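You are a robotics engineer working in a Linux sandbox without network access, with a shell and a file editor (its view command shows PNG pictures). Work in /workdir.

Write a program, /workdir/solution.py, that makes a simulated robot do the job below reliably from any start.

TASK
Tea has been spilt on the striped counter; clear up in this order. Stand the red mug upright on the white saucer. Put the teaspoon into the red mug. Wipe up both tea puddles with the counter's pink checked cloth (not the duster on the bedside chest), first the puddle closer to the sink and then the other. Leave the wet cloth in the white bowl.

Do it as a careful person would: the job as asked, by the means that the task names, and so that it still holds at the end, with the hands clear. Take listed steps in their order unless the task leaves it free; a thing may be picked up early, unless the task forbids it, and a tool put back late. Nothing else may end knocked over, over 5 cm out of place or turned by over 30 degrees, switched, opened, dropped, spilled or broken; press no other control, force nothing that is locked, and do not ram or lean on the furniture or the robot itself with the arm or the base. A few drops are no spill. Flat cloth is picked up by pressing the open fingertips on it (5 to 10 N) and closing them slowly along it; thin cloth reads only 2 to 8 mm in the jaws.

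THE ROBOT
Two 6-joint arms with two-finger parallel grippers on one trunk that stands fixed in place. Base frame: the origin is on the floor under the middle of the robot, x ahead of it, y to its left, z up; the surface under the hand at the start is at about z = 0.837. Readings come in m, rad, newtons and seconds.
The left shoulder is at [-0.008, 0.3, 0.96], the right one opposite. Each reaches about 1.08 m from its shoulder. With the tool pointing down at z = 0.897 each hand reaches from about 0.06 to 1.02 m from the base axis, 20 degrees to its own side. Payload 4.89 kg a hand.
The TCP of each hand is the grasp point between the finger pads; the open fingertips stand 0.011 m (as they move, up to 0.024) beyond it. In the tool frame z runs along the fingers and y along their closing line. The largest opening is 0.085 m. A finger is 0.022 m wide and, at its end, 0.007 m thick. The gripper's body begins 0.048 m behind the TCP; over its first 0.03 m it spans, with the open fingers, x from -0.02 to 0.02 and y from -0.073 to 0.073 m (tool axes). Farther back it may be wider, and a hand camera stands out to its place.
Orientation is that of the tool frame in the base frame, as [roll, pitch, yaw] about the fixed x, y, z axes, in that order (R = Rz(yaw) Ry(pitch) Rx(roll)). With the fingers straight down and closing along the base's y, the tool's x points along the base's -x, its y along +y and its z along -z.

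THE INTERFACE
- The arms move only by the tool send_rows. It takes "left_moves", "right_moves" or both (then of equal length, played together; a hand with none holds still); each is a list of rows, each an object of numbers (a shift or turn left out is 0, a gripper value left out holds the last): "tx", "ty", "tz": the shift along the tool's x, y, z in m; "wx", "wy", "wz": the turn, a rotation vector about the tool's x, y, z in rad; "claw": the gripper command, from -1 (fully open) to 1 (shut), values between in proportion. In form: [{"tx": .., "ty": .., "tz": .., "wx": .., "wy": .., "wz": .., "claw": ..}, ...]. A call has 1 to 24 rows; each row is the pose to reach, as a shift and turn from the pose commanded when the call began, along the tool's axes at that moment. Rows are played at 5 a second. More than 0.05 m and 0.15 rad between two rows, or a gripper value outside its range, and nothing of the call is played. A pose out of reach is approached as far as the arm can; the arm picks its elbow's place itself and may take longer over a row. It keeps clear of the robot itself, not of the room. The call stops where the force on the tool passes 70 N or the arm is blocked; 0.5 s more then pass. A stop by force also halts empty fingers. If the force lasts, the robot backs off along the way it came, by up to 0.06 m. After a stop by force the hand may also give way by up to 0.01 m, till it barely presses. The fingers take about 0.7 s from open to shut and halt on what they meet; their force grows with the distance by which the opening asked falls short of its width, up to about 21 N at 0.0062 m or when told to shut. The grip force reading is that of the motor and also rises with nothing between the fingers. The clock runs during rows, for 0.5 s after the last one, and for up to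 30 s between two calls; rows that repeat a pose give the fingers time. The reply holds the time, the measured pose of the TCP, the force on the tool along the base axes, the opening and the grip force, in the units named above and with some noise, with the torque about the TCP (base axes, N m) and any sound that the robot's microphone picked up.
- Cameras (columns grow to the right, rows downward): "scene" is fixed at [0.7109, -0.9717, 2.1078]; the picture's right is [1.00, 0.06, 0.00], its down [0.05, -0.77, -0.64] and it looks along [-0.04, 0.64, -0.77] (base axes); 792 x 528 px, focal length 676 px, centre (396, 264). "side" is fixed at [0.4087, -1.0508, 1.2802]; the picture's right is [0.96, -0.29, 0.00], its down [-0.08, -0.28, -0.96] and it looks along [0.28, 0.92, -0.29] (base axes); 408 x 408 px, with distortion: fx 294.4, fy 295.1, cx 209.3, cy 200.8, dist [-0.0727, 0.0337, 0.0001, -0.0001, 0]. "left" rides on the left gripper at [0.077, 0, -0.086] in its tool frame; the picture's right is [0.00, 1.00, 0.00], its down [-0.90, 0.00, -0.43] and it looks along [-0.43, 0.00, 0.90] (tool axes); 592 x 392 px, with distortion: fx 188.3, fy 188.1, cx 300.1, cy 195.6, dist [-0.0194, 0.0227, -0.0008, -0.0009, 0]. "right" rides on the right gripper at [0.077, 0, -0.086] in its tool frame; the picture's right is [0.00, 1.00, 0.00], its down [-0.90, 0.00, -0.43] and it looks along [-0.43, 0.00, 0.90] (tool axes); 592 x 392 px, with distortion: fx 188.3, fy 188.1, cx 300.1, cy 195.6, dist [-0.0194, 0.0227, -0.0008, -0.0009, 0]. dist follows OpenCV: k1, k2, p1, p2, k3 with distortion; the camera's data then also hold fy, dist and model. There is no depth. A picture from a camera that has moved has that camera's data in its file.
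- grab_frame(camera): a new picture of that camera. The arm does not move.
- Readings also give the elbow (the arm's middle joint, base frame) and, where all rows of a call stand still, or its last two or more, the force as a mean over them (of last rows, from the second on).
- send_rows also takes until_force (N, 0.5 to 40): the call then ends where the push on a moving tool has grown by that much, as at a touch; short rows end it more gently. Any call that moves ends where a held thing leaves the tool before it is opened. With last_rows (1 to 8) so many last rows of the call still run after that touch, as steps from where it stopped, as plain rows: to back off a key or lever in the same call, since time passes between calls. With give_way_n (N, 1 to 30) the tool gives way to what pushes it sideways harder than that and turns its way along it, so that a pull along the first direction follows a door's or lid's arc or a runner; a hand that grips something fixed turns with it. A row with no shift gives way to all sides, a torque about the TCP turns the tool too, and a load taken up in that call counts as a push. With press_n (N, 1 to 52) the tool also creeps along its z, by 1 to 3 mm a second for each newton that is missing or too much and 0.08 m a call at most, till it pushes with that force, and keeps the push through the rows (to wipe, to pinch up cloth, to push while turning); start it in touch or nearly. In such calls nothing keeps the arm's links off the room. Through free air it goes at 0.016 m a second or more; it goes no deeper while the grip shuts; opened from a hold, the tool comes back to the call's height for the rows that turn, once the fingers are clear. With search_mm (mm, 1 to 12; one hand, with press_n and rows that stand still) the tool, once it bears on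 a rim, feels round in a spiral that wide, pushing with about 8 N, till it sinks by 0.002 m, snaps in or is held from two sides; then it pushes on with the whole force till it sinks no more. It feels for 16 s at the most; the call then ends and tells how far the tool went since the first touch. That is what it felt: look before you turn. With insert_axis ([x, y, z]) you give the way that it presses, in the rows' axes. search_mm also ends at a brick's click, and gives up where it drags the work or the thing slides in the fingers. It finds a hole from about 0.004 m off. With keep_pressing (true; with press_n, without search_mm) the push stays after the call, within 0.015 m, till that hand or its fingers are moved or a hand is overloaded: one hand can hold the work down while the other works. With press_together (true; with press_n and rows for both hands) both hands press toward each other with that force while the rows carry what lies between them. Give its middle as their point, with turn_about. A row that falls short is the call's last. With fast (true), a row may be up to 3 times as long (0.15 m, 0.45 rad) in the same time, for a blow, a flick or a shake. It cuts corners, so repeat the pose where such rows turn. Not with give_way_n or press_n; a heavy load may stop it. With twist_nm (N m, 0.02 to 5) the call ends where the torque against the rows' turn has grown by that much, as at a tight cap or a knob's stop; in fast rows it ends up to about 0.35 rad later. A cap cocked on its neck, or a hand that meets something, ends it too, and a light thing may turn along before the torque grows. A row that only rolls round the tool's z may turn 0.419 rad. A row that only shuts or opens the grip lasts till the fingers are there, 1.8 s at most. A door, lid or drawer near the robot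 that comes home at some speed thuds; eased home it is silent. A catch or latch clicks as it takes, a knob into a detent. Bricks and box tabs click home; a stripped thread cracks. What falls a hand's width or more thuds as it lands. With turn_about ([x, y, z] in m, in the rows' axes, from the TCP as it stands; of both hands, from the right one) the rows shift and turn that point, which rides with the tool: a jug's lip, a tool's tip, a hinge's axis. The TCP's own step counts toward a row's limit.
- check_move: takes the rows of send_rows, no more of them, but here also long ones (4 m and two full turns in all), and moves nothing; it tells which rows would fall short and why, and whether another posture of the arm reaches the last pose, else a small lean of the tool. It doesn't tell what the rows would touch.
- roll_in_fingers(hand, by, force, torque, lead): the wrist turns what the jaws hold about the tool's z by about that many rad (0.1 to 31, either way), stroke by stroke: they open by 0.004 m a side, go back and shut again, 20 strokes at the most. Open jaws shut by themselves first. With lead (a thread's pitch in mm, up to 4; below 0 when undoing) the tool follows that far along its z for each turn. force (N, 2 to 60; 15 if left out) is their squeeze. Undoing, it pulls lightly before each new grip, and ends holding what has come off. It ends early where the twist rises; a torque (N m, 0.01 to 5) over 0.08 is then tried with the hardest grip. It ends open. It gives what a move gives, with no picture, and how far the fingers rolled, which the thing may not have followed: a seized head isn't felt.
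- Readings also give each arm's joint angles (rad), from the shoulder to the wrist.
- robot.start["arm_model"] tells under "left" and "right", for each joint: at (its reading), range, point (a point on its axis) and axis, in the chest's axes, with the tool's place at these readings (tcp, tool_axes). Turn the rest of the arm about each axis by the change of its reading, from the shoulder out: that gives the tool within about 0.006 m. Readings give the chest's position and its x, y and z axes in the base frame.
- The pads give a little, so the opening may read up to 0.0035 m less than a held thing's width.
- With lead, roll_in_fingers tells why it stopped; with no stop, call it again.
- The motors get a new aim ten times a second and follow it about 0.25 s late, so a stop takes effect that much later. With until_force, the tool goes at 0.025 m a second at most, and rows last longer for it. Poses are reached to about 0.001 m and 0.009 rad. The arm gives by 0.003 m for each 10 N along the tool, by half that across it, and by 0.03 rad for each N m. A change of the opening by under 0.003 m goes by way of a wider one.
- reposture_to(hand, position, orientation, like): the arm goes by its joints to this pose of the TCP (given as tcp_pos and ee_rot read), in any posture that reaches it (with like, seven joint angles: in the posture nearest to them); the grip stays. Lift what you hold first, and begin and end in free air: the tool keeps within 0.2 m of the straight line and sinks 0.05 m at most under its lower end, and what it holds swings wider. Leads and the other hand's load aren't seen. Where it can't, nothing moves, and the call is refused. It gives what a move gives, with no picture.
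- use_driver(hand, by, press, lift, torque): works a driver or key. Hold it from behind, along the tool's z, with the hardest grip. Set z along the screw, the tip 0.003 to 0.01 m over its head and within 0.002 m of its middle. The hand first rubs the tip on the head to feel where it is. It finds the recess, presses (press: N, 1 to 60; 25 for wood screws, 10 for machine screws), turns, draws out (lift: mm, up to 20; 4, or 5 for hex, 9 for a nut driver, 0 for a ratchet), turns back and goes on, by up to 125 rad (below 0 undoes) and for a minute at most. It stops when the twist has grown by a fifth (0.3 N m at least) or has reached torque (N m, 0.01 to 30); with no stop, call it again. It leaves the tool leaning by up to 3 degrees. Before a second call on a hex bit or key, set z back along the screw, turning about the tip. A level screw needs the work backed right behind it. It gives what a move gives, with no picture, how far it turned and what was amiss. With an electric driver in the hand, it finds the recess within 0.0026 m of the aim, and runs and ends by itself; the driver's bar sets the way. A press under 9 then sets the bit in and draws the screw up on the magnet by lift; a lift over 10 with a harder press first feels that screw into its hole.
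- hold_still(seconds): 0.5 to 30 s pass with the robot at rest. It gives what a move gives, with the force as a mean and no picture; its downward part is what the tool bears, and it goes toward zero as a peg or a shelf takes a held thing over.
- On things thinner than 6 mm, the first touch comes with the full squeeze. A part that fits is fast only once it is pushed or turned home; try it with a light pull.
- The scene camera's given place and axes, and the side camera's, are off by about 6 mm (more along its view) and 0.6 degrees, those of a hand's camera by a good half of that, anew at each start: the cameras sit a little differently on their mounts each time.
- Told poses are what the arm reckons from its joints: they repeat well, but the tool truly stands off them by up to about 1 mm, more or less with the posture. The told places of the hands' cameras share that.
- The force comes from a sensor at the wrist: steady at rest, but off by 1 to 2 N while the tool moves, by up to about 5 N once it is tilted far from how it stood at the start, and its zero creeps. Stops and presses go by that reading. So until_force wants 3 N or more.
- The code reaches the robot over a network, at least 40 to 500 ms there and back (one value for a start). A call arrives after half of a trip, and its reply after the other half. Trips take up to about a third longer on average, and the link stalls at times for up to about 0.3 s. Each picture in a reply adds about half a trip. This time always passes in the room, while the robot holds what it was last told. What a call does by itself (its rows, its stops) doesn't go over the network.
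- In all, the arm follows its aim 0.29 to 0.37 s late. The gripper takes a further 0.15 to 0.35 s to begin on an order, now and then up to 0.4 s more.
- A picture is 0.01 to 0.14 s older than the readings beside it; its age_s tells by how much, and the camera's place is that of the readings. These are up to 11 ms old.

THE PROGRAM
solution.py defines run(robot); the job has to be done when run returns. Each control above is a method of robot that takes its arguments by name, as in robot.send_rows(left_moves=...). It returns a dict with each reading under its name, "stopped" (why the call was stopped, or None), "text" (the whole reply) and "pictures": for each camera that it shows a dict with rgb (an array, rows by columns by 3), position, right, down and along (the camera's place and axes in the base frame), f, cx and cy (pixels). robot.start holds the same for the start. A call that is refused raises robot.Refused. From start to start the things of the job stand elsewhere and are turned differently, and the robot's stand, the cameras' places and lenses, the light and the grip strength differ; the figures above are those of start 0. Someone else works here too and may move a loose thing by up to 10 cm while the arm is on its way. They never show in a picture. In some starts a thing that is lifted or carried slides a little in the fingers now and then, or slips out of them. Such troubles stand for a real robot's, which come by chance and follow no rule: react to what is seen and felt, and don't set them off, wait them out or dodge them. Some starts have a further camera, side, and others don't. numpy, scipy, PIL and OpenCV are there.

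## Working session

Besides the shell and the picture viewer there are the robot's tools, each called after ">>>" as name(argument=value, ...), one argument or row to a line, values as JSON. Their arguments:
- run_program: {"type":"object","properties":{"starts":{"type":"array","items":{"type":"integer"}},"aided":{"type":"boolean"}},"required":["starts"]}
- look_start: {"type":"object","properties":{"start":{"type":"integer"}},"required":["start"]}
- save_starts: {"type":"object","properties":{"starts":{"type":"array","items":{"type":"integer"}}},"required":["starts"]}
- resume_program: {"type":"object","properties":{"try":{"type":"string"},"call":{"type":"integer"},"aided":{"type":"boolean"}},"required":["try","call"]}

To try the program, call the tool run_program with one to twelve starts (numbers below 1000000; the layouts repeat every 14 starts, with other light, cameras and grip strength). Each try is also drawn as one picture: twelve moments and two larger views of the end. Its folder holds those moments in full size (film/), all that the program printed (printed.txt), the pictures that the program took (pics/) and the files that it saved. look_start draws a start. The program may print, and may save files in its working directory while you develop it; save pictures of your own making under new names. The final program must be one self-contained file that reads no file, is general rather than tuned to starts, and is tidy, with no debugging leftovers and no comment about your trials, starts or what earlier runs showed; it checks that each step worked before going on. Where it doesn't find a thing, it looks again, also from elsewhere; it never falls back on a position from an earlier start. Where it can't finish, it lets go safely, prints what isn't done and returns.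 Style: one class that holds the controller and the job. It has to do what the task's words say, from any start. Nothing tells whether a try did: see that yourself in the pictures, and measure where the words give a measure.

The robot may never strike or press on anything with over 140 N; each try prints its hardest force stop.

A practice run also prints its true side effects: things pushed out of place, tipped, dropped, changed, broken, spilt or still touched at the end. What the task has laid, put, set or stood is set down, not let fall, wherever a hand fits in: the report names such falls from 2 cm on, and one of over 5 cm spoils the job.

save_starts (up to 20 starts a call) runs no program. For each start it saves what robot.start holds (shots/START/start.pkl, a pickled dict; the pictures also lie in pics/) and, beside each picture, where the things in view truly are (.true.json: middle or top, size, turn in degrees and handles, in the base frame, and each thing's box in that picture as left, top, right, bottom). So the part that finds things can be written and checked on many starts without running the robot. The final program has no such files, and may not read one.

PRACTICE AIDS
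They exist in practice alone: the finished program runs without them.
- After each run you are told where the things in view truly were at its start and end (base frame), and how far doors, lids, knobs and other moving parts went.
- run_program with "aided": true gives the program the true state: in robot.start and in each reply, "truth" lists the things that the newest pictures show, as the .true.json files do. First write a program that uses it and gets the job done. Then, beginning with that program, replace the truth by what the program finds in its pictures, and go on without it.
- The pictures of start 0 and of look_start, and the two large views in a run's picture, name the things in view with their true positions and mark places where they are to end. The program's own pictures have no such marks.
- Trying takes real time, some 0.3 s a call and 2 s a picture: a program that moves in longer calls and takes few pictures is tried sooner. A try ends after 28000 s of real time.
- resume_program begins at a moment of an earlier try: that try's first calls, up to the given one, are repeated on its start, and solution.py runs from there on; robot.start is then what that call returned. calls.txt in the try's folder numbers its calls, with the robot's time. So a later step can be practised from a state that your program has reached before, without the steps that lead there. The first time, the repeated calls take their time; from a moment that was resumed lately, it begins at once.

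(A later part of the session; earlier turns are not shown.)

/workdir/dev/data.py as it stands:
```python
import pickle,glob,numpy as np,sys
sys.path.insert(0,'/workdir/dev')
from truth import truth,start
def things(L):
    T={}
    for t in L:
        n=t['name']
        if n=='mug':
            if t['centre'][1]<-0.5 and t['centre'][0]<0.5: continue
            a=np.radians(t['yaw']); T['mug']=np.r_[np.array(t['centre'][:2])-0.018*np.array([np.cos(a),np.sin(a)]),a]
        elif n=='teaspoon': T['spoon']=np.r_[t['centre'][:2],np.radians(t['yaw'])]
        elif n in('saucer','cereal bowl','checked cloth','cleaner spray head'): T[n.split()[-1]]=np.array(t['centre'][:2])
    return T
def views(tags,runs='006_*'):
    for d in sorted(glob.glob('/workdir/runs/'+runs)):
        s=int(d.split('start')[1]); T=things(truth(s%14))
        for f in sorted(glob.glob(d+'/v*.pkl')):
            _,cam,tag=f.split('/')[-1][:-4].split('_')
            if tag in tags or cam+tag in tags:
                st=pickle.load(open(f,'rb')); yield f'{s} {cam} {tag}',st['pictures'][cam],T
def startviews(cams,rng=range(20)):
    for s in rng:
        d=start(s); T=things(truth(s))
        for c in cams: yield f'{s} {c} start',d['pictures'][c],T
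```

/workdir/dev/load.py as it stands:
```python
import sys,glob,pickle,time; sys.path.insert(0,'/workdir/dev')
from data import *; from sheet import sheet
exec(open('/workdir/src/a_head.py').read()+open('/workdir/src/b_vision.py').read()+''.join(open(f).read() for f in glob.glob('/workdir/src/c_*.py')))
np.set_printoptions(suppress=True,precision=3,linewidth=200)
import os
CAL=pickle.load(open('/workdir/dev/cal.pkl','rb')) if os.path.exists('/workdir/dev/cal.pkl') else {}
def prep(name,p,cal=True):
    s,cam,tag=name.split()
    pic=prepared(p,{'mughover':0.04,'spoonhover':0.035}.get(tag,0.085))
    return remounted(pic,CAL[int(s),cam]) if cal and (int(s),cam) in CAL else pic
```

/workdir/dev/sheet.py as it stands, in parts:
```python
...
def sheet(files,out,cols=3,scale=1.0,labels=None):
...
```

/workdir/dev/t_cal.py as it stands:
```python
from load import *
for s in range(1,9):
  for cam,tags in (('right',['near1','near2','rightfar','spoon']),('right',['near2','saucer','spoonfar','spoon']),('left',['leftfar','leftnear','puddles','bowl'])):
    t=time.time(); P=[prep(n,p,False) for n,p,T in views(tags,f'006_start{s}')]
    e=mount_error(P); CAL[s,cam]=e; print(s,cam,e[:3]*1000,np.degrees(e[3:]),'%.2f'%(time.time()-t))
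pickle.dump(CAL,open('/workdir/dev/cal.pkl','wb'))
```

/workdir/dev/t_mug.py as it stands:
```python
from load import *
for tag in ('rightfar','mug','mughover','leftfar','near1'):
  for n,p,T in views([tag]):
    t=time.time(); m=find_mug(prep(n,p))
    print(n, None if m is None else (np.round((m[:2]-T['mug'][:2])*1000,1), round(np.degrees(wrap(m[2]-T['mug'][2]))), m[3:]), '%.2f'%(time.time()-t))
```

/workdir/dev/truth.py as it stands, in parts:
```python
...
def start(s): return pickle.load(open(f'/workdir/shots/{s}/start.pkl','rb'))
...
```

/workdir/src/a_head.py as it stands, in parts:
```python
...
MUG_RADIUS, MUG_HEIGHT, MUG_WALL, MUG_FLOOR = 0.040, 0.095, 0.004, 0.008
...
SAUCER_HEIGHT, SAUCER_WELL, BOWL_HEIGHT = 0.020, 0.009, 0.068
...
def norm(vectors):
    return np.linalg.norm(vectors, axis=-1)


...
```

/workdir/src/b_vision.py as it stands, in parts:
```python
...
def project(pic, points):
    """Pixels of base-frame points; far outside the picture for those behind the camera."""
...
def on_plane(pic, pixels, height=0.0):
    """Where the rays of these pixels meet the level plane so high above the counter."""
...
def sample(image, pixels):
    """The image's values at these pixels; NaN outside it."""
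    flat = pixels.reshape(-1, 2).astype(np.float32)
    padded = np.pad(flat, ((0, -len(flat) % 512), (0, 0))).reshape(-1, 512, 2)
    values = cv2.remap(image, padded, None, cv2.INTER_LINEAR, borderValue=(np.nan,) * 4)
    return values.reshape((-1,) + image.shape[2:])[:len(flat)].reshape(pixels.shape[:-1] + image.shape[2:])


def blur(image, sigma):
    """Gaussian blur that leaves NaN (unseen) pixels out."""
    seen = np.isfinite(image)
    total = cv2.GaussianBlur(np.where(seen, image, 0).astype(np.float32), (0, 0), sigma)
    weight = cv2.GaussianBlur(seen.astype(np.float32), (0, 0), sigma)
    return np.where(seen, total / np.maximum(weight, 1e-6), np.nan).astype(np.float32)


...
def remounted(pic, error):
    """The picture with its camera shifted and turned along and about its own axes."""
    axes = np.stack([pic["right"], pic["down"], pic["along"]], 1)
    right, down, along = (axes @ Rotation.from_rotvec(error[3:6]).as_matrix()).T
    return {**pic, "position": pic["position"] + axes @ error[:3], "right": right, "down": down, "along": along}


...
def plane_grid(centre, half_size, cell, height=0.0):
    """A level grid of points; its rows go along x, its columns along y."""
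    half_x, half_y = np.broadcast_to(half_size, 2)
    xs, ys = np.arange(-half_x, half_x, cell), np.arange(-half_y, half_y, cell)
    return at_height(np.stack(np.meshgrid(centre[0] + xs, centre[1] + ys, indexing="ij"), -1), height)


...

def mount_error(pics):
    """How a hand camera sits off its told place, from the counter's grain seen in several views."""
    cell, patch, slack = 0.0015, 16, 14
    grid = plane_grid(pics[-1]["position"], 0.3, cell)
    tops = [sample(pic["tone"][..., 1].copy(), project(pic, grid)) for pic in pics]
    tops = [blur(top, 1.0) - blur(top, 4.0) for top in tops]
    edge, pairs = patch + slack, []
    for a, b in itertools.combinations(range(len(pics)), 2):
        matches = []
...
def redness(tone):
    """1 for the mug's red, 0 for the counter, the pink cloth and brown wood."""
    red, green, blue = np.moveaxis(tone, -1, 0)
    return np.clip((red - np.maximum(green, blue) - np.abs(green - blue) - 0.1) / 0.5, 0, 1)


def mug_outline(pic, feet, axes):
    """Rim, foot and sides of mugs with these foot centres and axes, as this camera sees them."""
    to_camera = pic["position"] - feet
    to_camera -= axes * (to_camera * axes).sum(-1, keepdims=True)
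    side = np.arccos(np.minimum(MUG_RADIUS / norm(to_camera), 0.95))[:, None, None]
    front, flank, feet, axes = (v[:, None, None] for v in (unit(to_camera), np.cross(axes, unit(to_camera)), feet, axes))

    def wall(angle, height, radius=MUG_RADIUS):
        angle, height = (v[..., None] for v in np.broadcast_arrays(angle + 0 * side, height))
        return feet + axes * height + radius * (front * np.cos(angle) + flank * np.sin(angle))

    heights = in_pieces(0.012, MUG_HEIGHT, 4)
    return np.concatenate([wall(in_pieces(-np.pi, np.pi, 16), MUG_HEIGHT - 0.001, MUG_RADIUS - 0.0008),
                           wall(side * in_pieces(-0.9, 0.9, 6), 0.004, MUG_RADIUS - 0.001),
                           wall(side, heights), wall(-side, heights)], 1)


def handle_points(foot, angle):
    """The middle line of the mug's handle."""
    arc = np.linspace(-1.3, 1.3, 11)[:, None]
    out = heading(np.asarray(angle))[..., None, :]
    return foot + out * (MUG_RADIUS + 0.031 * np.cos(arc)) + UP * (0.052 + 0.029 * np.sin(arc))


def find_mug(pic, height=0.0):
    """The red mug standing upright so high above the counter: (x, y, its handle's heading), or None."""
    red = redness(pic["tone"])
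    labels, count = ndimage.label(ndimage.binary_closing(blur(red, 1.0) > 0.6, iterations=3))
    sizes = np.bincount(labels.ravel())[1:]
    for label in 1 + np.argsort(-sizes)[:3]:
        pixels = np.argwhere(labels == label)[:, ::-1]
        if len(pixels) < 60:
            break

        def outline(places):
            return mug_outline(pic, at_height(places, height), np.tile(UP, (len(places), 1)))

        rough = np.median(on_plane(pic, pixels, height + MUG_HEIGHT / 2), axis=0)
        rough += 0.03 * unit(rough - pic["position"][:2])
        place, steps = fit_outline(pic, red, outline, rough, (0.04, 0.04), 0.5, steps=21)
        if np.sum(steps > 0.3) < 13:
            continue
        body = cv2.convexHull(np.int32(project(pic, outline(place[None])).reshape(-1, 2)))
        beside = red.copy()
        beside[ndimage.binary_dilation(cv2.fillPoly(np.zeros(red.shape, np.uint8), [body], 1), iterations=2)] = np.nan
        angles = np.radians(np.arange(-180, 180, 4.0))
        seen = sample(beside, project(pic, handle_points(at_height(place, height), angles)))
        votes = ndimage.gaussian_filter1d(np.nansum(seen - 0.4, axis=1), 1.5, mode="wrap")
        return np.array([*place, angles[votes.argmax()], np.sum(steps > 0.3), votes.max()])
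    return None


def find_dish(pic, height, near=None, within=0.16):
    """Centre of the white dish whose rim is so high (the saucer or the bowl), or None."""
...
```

View /workdir/dev/a.png

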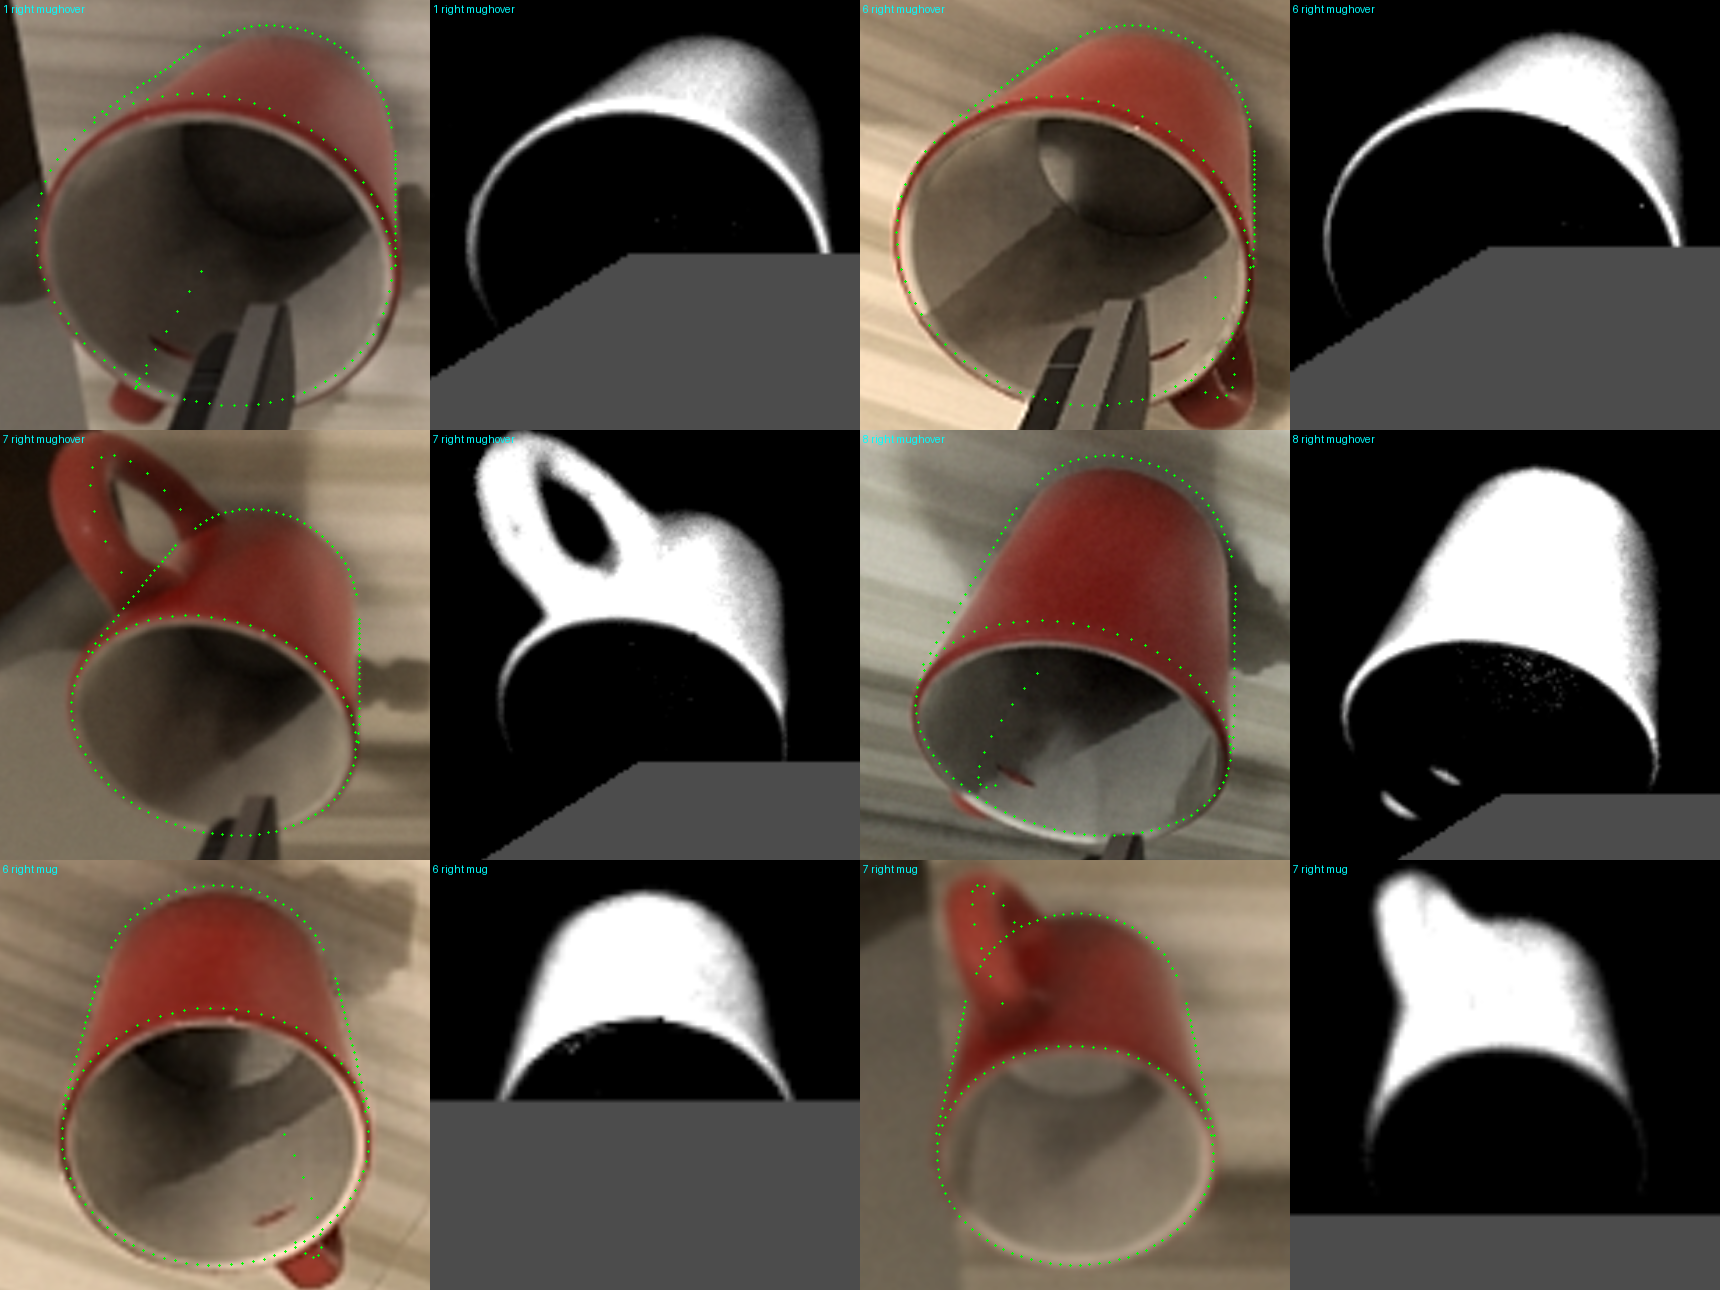

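```bash
cd /workdir; cat > dev/ed.py <<'E'
import re
def sub(path,old,new,count=1):
    s=open(path).read()
    assert old in s,(path,old[:60])
    assert count!=1 or s.count(old)==1,(s.count(old),old[:60])
    open(path,'w').write(s.replace(old,new))
def func(path,name,new):
    """replace a top-level function or a method"""
    s=open(path).read()
    m=re.search(r'^( *)def %s\('%name,s,re.M); assert m,name
    ind=m.group(1)
    e=re.search(r'\n\n+(?= {0,%d}\S)'%len(ind),s[m.start():])
    end=m.start()+e.start() if e else len(s.rstrip('\n'))
    open(path,'w').write(s[:m.start()]+new.strip('\n')+s[end:])
V='/workdir/src/b_vision.py'; H='/workdir/src/a_head.py'; J='/workdir/src/d_job.py'; C='/workdir/src/c_things.py'
E
cd dev; python3 - <<'E'
from ed import *
func(V,'mount_error','''
def matched_pixels(first, second):
    """Pairs of pixels that show the same bit of the counter's grain in two views."""
    cell, patch, slack = 0.0015, 16, 16
    grid = plane_grid((first["position"] + second["position"]) / 2, 0.33, cell)
    tops = [sample(pic["tone"], project(pic, grid))[..., 1] for pic in (first, second)]
    tops = [np.clip(blur(top, 1.0) - blur(top, 3.0), -0.08, 0.08) for top in tops]
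    edge, matches = patch + slack, []
    for i, j in itertools.product(range(edge, len(grid) - edge, 18), repeat=2):
        piece = tops[0][i - patch:i + patch + 1, j - patch:j + patch + 1]
        around = tops[1][i - edge:i + edge + 1, j - edge:j + edge + 1]
        if np.isnan(piece).any() or np.isnan(around).any():
            continue
        fit = cv2.matchTemplate(around, piece, cv2.TM_CCOEFF_NORMED)
        summit = np.argwhere(fit > 0.6 * abs(fit.max()))
        if fit.max() > 0.55 and np.ptp(summit, axis=0).max() <= 6:
            shift = np.average(summit, axis=0, weights=fit[tuple(summit.T)] - 0.6 * fit.max()) - slack
            matches.append((project(first, grid[i, j]), project(second, grid[i, j] + cell * np.append(shift, 0))))
    return np.reshape(matches, (-1, 2, 2))


def mount_error(pics):
    """How a hand camera sits off its told place, so that its views of the counter agree."""
    pairs = [(a, b, matched_pixels(a, b)) for a, b in itertools.combinations(pics, 2)]
    spread = np.array([0.004] * 3 + [0.007] * 3)

    def misfit(scaled, tolerance):
        terms = [scaled]
        for a, b, pixels in pairs:
            if len(pixels):
                gaps = (on_plane(remounted(a, scaled * spread), pixels[:, 0])
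                        - on_plane(remounted(b, scaled * spread), pixels[:, 1]))
                terms.append((gaps / np.hypot(1, norm(gaps) / tolerance)[:, None]).ravel() / 0.001)
        return np.concatenate(terms)

    scaled = np.zeros(6)
    for tolerance in (0.02, 0.005, 0.0015):
        scaled = least_squares(misfit, scaled, args=(tolerance,)).x
    if DBG: print([len(p[2]) for p in pairs], np.median(np.abs(misfit(scaled, 1))))
    return scaled * spread
''')
sub(V,"np.abs(green - blue) - 0.1) / 0.5","np.abs(green - blue) - 0.03) / 0.4")
sub(V,"MUG_HEIGHT - 0.001, MUG_RADIUS - 0.0008","MUG_HEIGHT, MUG_RADIUS - 0.0025")
sub(V,"0.031 * np.cos(arc)","0.033 * np.cos(arc)")
sub(V,"blur(red, 1.0) > 0.6","blur(red, 1.0) > 0.85")
sub(V,"beside = red.copy()",'beside = np.where(np.isnan(red) & (pic["whole_tone"][..., 0] < -1.2), red, redness(pic["whole_tone"]))')
sub(V,'''votes = ndimage.gaussian_filter1d(np.nansum(seen - 0.4, axis=1), 1.5, mode="wrap")''','''votes = sum(ndimage.gaussian_filter1d(np.nansum(seen - 0.3, axis=1), width, mode="wrap") / width for width in (1, 6))''')
sub(V,"np.sum(steps > 0.3) < 13","np.sum(steps > 0.25) < 11"); sub(V,"np.sum(steps > 0.3), v","np.sum(steps > 0.25), v")
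sub('load.py',"import os","import os; DBG=0")
sub('t_cal.py',"for s in range(1,9):","import load; load.DBG=1\nfor s in range(1,9):")
sub('t_cal.py',"(('right',['near1','near2','rightfar','spoon']),('right',['near2','saucer','spoonfar','spoon'])","(('right',['near2','saucer','spoonfar','spoon','rightfar'])")
E
python3 t_cal.py | paste - -; sed -i "s/,'leftfar','near1')/)/" t_mug.py; python3 t_mug.py | sed 's/array//g'
cat > t_dish.py <<'E'
from load import *
for thing,h,tags in (('saucer',SAUCER_HEIGHT,['near1','near2','saucer','spoonfar','leftnear']),('bowl',BOWL_HEIGHT,['leftnear','bowl','near2'])):
  for tag in tags:
    out=[]
    for n,p,T in views([tag]):
      m=find_dish(prep(n,p),h); out.append('None' if m is None else '(%.0f %.0f | %.2f %d)'%(*(m[:2]-T[thing][:2])*1000,*m[2:]))
    print(thing,tag,*out)
for thing,h,c in (('saucer',SAUCER_HEIGHT,'right'),('bowl',BOWL_HEIGHT,'left')):
    out=[]
    for n,p,T in startviews([c]):
      t=time.time(); m=find_dish(prep(n,p),h); out.append('None' if m is None else '(%.0f %.0f | %.2f %d)'%(*(m[:2]-T[thing][:2])*1000,*m[2:]))
    print(thing,*out,time.time()-t)
E
python3 t_dish.py
```

```text
[0, 79, 127, 59, 0, 0, 2, 94, 46, 83] 0.12158550564885684	1 right [-0.541  1.05   8.122] [-0.214  0.391  0.24 ] 0.74
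[50, 1, 17, 81, 18, 12] 0.22623666382976482	1 left [-2.046  0.375  1.122] [-0.011 -0.312 -0.254] 0.43
[0, 89, 105, 15, 0, 0, 6, 116, 6, 34] 0.2835340070451419	2 right [ 1.598 -3.168 -1.674] [-0.259 -0.189  0.046] 0.63
[29, 23, 17, 93, 13, 15] 0.3643448611449425	2 left [-0.657 -1.816 -4.782] [-0.242 -0.114  0.087] 0.52
[0, 71, 90, 37, 0, 6, 0, 80, 51, 70] 0.12349568915126273	3 right [-1.504  4.634 -1.233] [-0.092 -0.239 -0.019] 0.68
[72, 33, 18, 94, 6, 13] 0.15815876374049137	3 left [-1.424  2.57  -5.971] [-0.182 -0.116  0.075] 0.46
[6, 100, 125, 32, 0, 0, 0, 109, 17, 65] 0.17936652545788823	4 right [-1.437  0.833 -0.015] [ 0.395 -0.145 -0.191] 0.61
[14, 0, 9, 83, 21, 5] 0.35121629350728917	4 left [-1.279  2.644 -4.916] [-0.678  0.527 -0.017] 0.42
[1, 112, 125, 43, 0, 0, 4, 84, 33, 38] 0.1126676673209108	5 right [5.083 0.191 6.926] [-0.41   0.139 -0.107] 0.61
[45, 18, 16, 105, 16, 10] 0.24431792685538595	5 left [-0.228 -0.67  -4.207] [-0.151  0.123 -0.362] 0.42
[0, 105, 137, 40, 0, 0, 1, 94, 34, 39] 0.10008757592710583	6 right [0.571 0.965 4.69 ] [ 0.349  0.117 -0.251] 0.64
[47, 1, 14, 102, 16, 9] 0.17259656064002343	6 left [-0.075  2.927 -5.918] [0.014 0.425 0.214] 0.41
[0, 39, 119, 55, 1, 1, 1, 59, 36, 55] 0.11394386554085495	7 right [1.791 1.025 0.679] [0.066 0.37  0.076] 0.66
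[43, 1, 14, 83, 14, 5] 0.2717736194621392	7 left [-0.367  3.05   2.511] [-0.211 -0.057  0.03 ] 0.44
[0, 101, 116, 41, 0, 0, 1, 93, 35, 34] 0.1529988045397478	8 right [ 2.034 -0.974 -0.306] [-0.43   0.069 -0.466] 0.66
[37, 26, 19, 107, 19, 17] 0.2259567315101842	8 left [-0.192  0.439  3.842] [-0.519  0.18   0.07 ] 0.48
1 right far (([ 3.4, -0.3]), 2, ([20.  , -0.02])) 0.09
2 right far (([4.3, 0.3]), -1, ([19.   ,  5.224])) 0.09
3 right far (([ 0.4, -1.4]), -167, ([14.   , -0.012])) 0.08
4 right far (([ 4. , -1.6]), -1, ([18.   ,  5.649])) 0.08
5 right far (([ 0. , -1.6]), 7, ([21.   , -0.028])) 0.08
6 right far (([2.2, 0.1]), -28, ([22.   , -0.027])) 0.08
7 right far (([ 1.5, -1.2]), 3, ([20.   ,  3.305])) 0.08
8 right far (([5.3, 0.3]), 38, ([23.   , -0.011])) 0.08
1 right mug (([2.5, 0.9]), 2, ([16.   ,  2.578])) 0.09
2 right mug (([ 0.5, -0. ]), 3, ([16.   ,  6.883])) 0.08
3 right mug (([ 1.5, -0.3]), 1, ([20.   ,  3.591])) 0.08
4 right mug (([ 1.2, -0.5]), -1, ([21.   ,  5.738])) 0.08
5 right mug (([-1.3, -1.5]), 3, ([18.   ,  2.275])) 0.08
6 right mug (([ 1. , -0.4]), 0, ([16.  ,  2.66])) 0.09
7 right mug (([-0.1, -0. ]), 3, ([19.  ,  4.12])) 0.09
8 right mug (([3.7, 0.2]), 2, ([24.   ,  3.292])) 0.09
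1 right mughover (([2.2, 1.1]), 2, ([20.   ,  1.052])) 0.09
2 right mughover (([-0.4, -0.1]), -1, ([19.   ,  6.289])) 0.09
3 right mughover (([ 2.3, -0.8]), 1, ([18.   ,  3.283])) 0.09
4 right mughover (([ 1.4, -0.1]), -1, ([19.   ,  6.959])) 0.10
5 right mughover (([-1. , -1.7]), -5, ([20.   ,  0.305])) 0.10
6 right mughover (([1.4, 0.1]), 0, ([21.   ,  2.709])) 0.09
7 right mughover (([-0.7, -0.3]), 3, ([17.  ,  6.91])) 0.09
8 right mughover (([ 3.6, -0.1]), 26, ([22.   , -0.012])) 0.09
saucer near1 (-0 2 | 1.00 26) (3 -1 | 1.00 36) (-0 0 | 1.00 36) (0 -3 | 1.00 36) (-1 -1 | 0.89 36) (1 0 | 1.00 36) (-1 -1 | 1.00 36) (2 0 | 0.89 36)
saucer near2 (0 1 | 0.69 36) (0 2 | 0.97 36) (-1 0 | 0.89 36) (-1 -1 | 1.00 36) (-1 -2 | 0.89 36) (1 -1 | 1.00 36) (-1 -0 | 1.00 36) (2 -0 | 0.89 36)
saucer saucer (1 1 | 0.92 36) (1 1 | 1.00 36) (-0 -1 | 0.94 36) (-1 -1 | 1.00 36) (-1 -1 | 1.00 36) (1 -0 | 1.00 36) (-1 -0 | 1.00 36) (2 -0 | 1.00 36)
saucer spoonfar (1 1 | 0.83 36) (1 0 | 1.00 36) (-0 -1 | 1.00 36) (-1 -1 | 1.00 36) (-1 -3 | 1.00 36) (1 -1 | 1.00 28) (-1 -1 | 1.00 36) (2 -1 | 1.00 36)
saucer leftnear (12 614 | 0.47 36) (-179 894 | 0.59 17) (2 3 | 1.00 36) (-114 531 | 0.59 32) (-35 672 | 0.50 36) (-54 754 | 0.61 36) (-202 557 | 0.47 36) (21 760 | 0.47 36)
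bowl leftnear (-0 -4 | 0.97 36) (1 -2 | 0.97 36) (1 3 | 1.00 36) (-88 -340 | 0.50 10) (3 1 | 0.83 36) (0 0 | 0.86 36) (2 4 | 0.83 36) (1 3 | 1.00 36)
bowl bowl (-0 -4 | 1.00 36) (1 2 | 0.97 36) (1 2 | 0.97 36) (3 2 | 0.97 36) (3 0 | 0.94 36) (0 -0 | 0.92 36) (3 1 | 0.94 36) (1 2 | 1.00 36)
bowl near2 (365 -1085 | 0.56 18) (40 -1050 | 0.58 36) (-174 -638 | 0.77 26) (111 -524 | 0.42 36) (35 -651 | 0.47 36) (54 -725 | 0.44 36) (402 -947 | 0.59 17) (299 -1096 | 0.56 16)
saucer (-2 -1 | 1.00 36) (0 1 | 0.81 36) (3 -1 | 0.83 36) (-0 -0 | 1.00 36) (0 -1 | 0.89 36) (-1 -1 | 0.94 36) (1 -0 | 1.00 36) (-1 -1 | 1.00 30) (2 -0 | 1.00 36) (3 -1 | 0.92 36) (-2 -4 | 0.92 36) (-1 -2 | 1.00 18) (-2 2 | 0.89 36) (2 2 | 0.86 36) (-3 3 | 1.00 36) (-4 -1 | 0.75 36) (4 4 | 0.83 36) (-4 10 | 1.00 36) (3 -2 | 1.00 36) (1 0 | 0.86 36) 0.2302846908569336
bowl (5 0 | 0.97 36) (-0 -3 | 1.00 29) (3 1 | 1.00 36) (1 2 | 0.97 36) (5 2 | 1.00 36) (3 1 | 1.00 36) (0 0 | 0.97 36) (4 2 | 0.92 36) (0 4 | 1.00 36) (1 11 | 0.71 31) (1 -0 | 0.97 32) (-2 -4 | 1.00 36) (3 1 | 0.94 36) (3 -5 | 1.00 36) (3 -7 | 0.86 36) (3 -7 | 1.00 36) (3 -2 | 0.86 36) (2 -5 | 1.00 36) (-2 -1 | 1.00 36) (2 -5 | 0.97 36) 0.225264310836792
```

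```bash
cd /workdir/dev; cat > t_v.py <<'E'
from load import *
L=[];N=[]
for n,p,T in list(views(['leftnear'],'006_start[4]'))+list(views(['near2'],'006_start[1]'))+list(startviews(['left'],[7]))+list(startviews(['right'],[15])):
    pic=prep(n,p); t=blur(pic['tone'],1.5)
    r=np.uint8(np.clip(np.nan_to_num(t[...,2]-t[...,0])*600+100,0,255))
    g=pic['tone'][...,1]; q=np.uint8(np.clip(np.nan_to_num(blur(np.abs(blur(g,0.7)-blur(g,1.6)),2))*8000,0,255))
    L+=[p['rgb'][:260],np.dstack([r]*3)[:260],np.dstack([q]*3)[:260]];N+=[n,n,n]
sheet(L,'a.png',3,labels=N)
E
python3 t_v.py
```

```text
(no output)
```

View /workdir/dev/a.png

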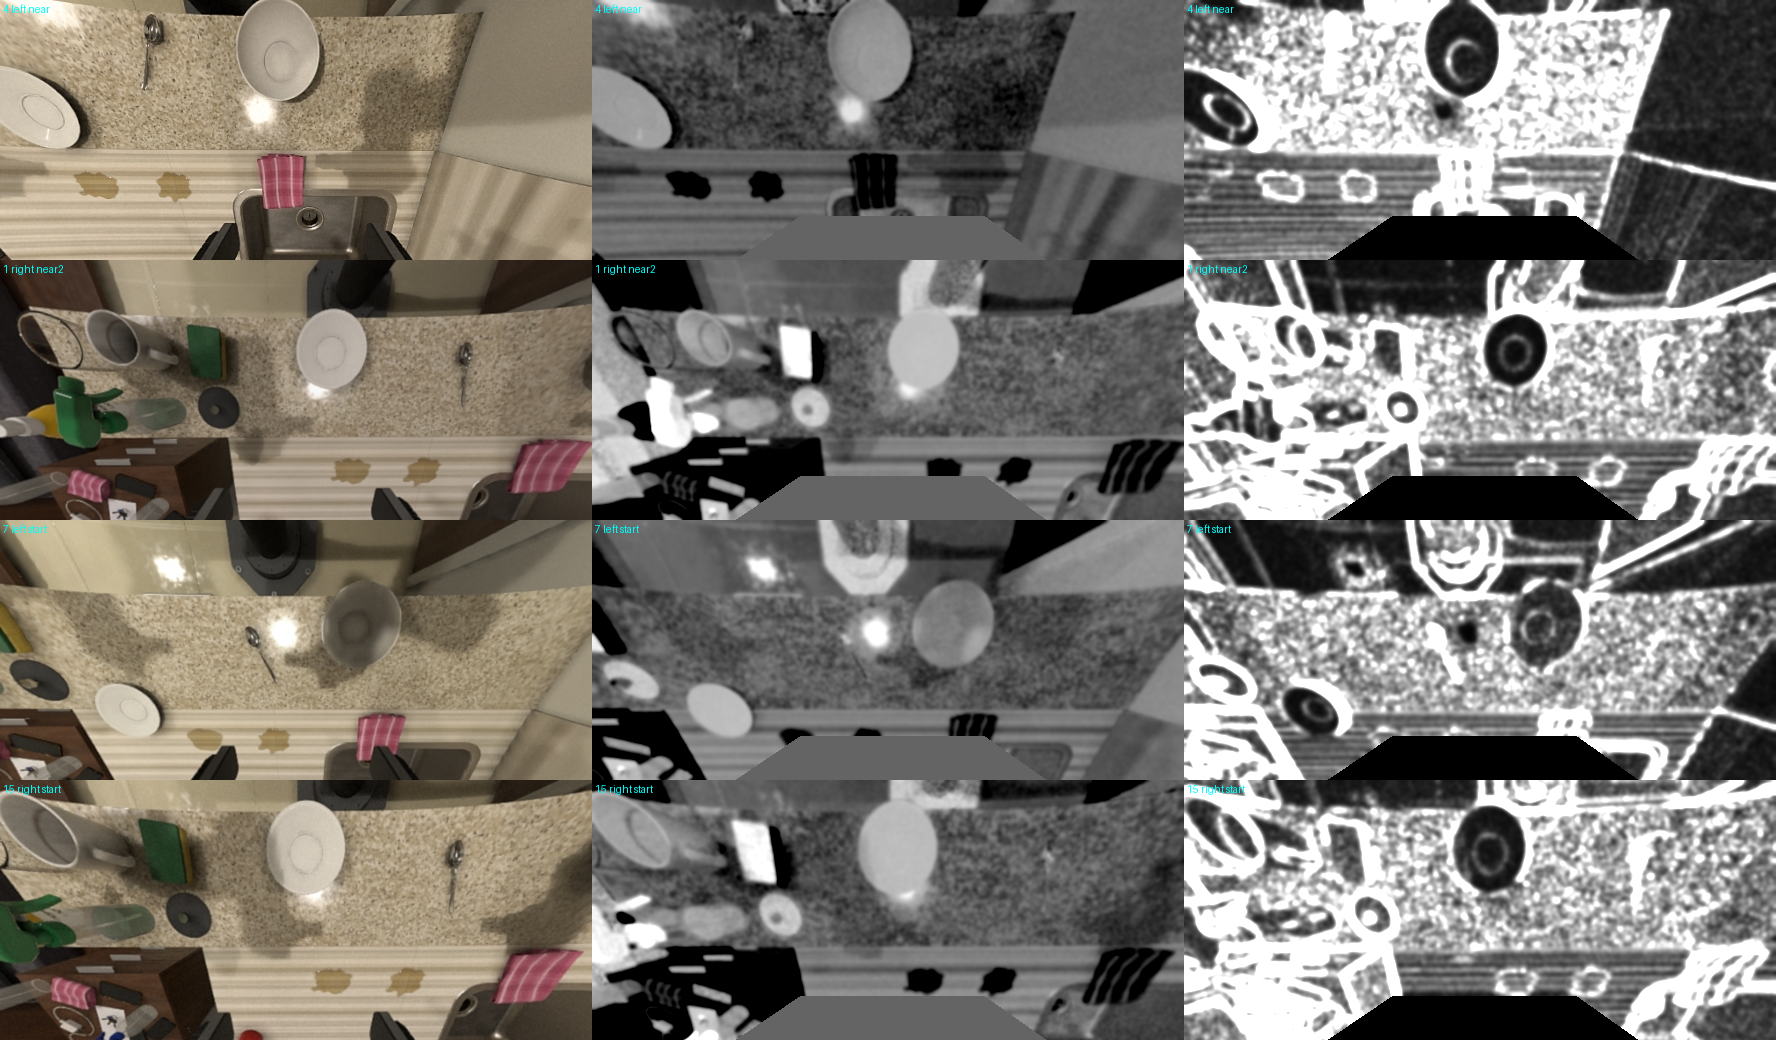

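>>> save_starts(
  starts=[20,21,22,23,24,25,26,27,28,29,30,31,32,33,34,35,36,37,38,39],
)

```text
shots/20: start.pkl, pics/000_scene.true.json, pics/000_right.true.json, pics/000_left.true.json, pics/000_side.true.json
shots/21: start.pkl, pics/000_scene.true.json, pics/000_right.true.json, pics/000_left.true.json, pics/000_side.true.json
shots/22: start.pkl, pics/000_scene.true.json, pics/000_right.true.json, pics/000_left.true.json, pics/000_side.true.json
shots/23: start.pkl, pics/000_scene.true.json, pics/000_right.true.json, pics/000_left.true.json, pics/000_side.true.json
shots/24: start.pkl, pics/000_scene.true.json, pics/000_right.true.json, pics/000_left.true.json, pics/000_side.true.json
shots/25: start.pkl, pics/000_scene.true.json, pics/000_right.true.json, pics/000_left.true.json, pics/000_side.true.json
shots/26: start.pkl, pics/000_scene.true.json, pics/000_right.true.json, pics/000_left.true.json, pics/000_side.true.json
shots/27: start.pkl, pics/000_scene.true.json, pics/000_right.true.json, pics/000_left.true.json, pics/000_side.true.json
shots/28: start.pkl, pics/000_scene.true.json, pics/000_right.true.json, pics/000_left.true.json, pics/000_side.true.json
shots/29: start.pkl, pics/000_scene.true.json, pics/000_right.true.json, pics/000_left.true.json, pics/000_side.true.json
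shots/30: start.pkl, pics/000_scene.true.json, pics/000_right.true.json, pics/000_left.true.json, pics/000_side.true.json
shots/31: start.pkl, pics/000_scene.true.json, pics/000_right.true.json, pics/000_left.true.json, pics/000_side.true.json
shots/32: start.pkl, pics/000_scene.true.json, pics/000_right.true.json, pics/000_left.true.json, pics/000_side.true.json
shots/33: start.pkl, pics/000_scene.true.json, pics/000_right.true.json, pics/000_left.true.json, pics/000_side.true.json
shots/34: start.pkl, pics/000_scene.true.json, pics/000_right.true.json, pics/000_left.true.json, pics/000_side.true.json
shots/35: start.pkl, pics/000_scene.true.json, pics/000_right.true.json, pics/000_left.true.json, pics/000_side.true.json
shots/36: start.pkl, pics/000_scene.true.json, pics/000_right.true.json, pics/000_left.true.json, pics/000_side.true.json
shots/37: start.pkl, pics/000_scene.true.json, pics/000_right.true.json, pics/000_left.true.json, pics/000_side.true.json
shots/38: start.pkl, pics/000_scene.true.json, pics/000_right.true.json, pics/000_left.true.json, pics/000_side.true.json
shots/39: start.pkl, pics/000_scene.true.json, pics/000_right.true.json, pics/000_left.true.json, pics/000_side.true.json
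```

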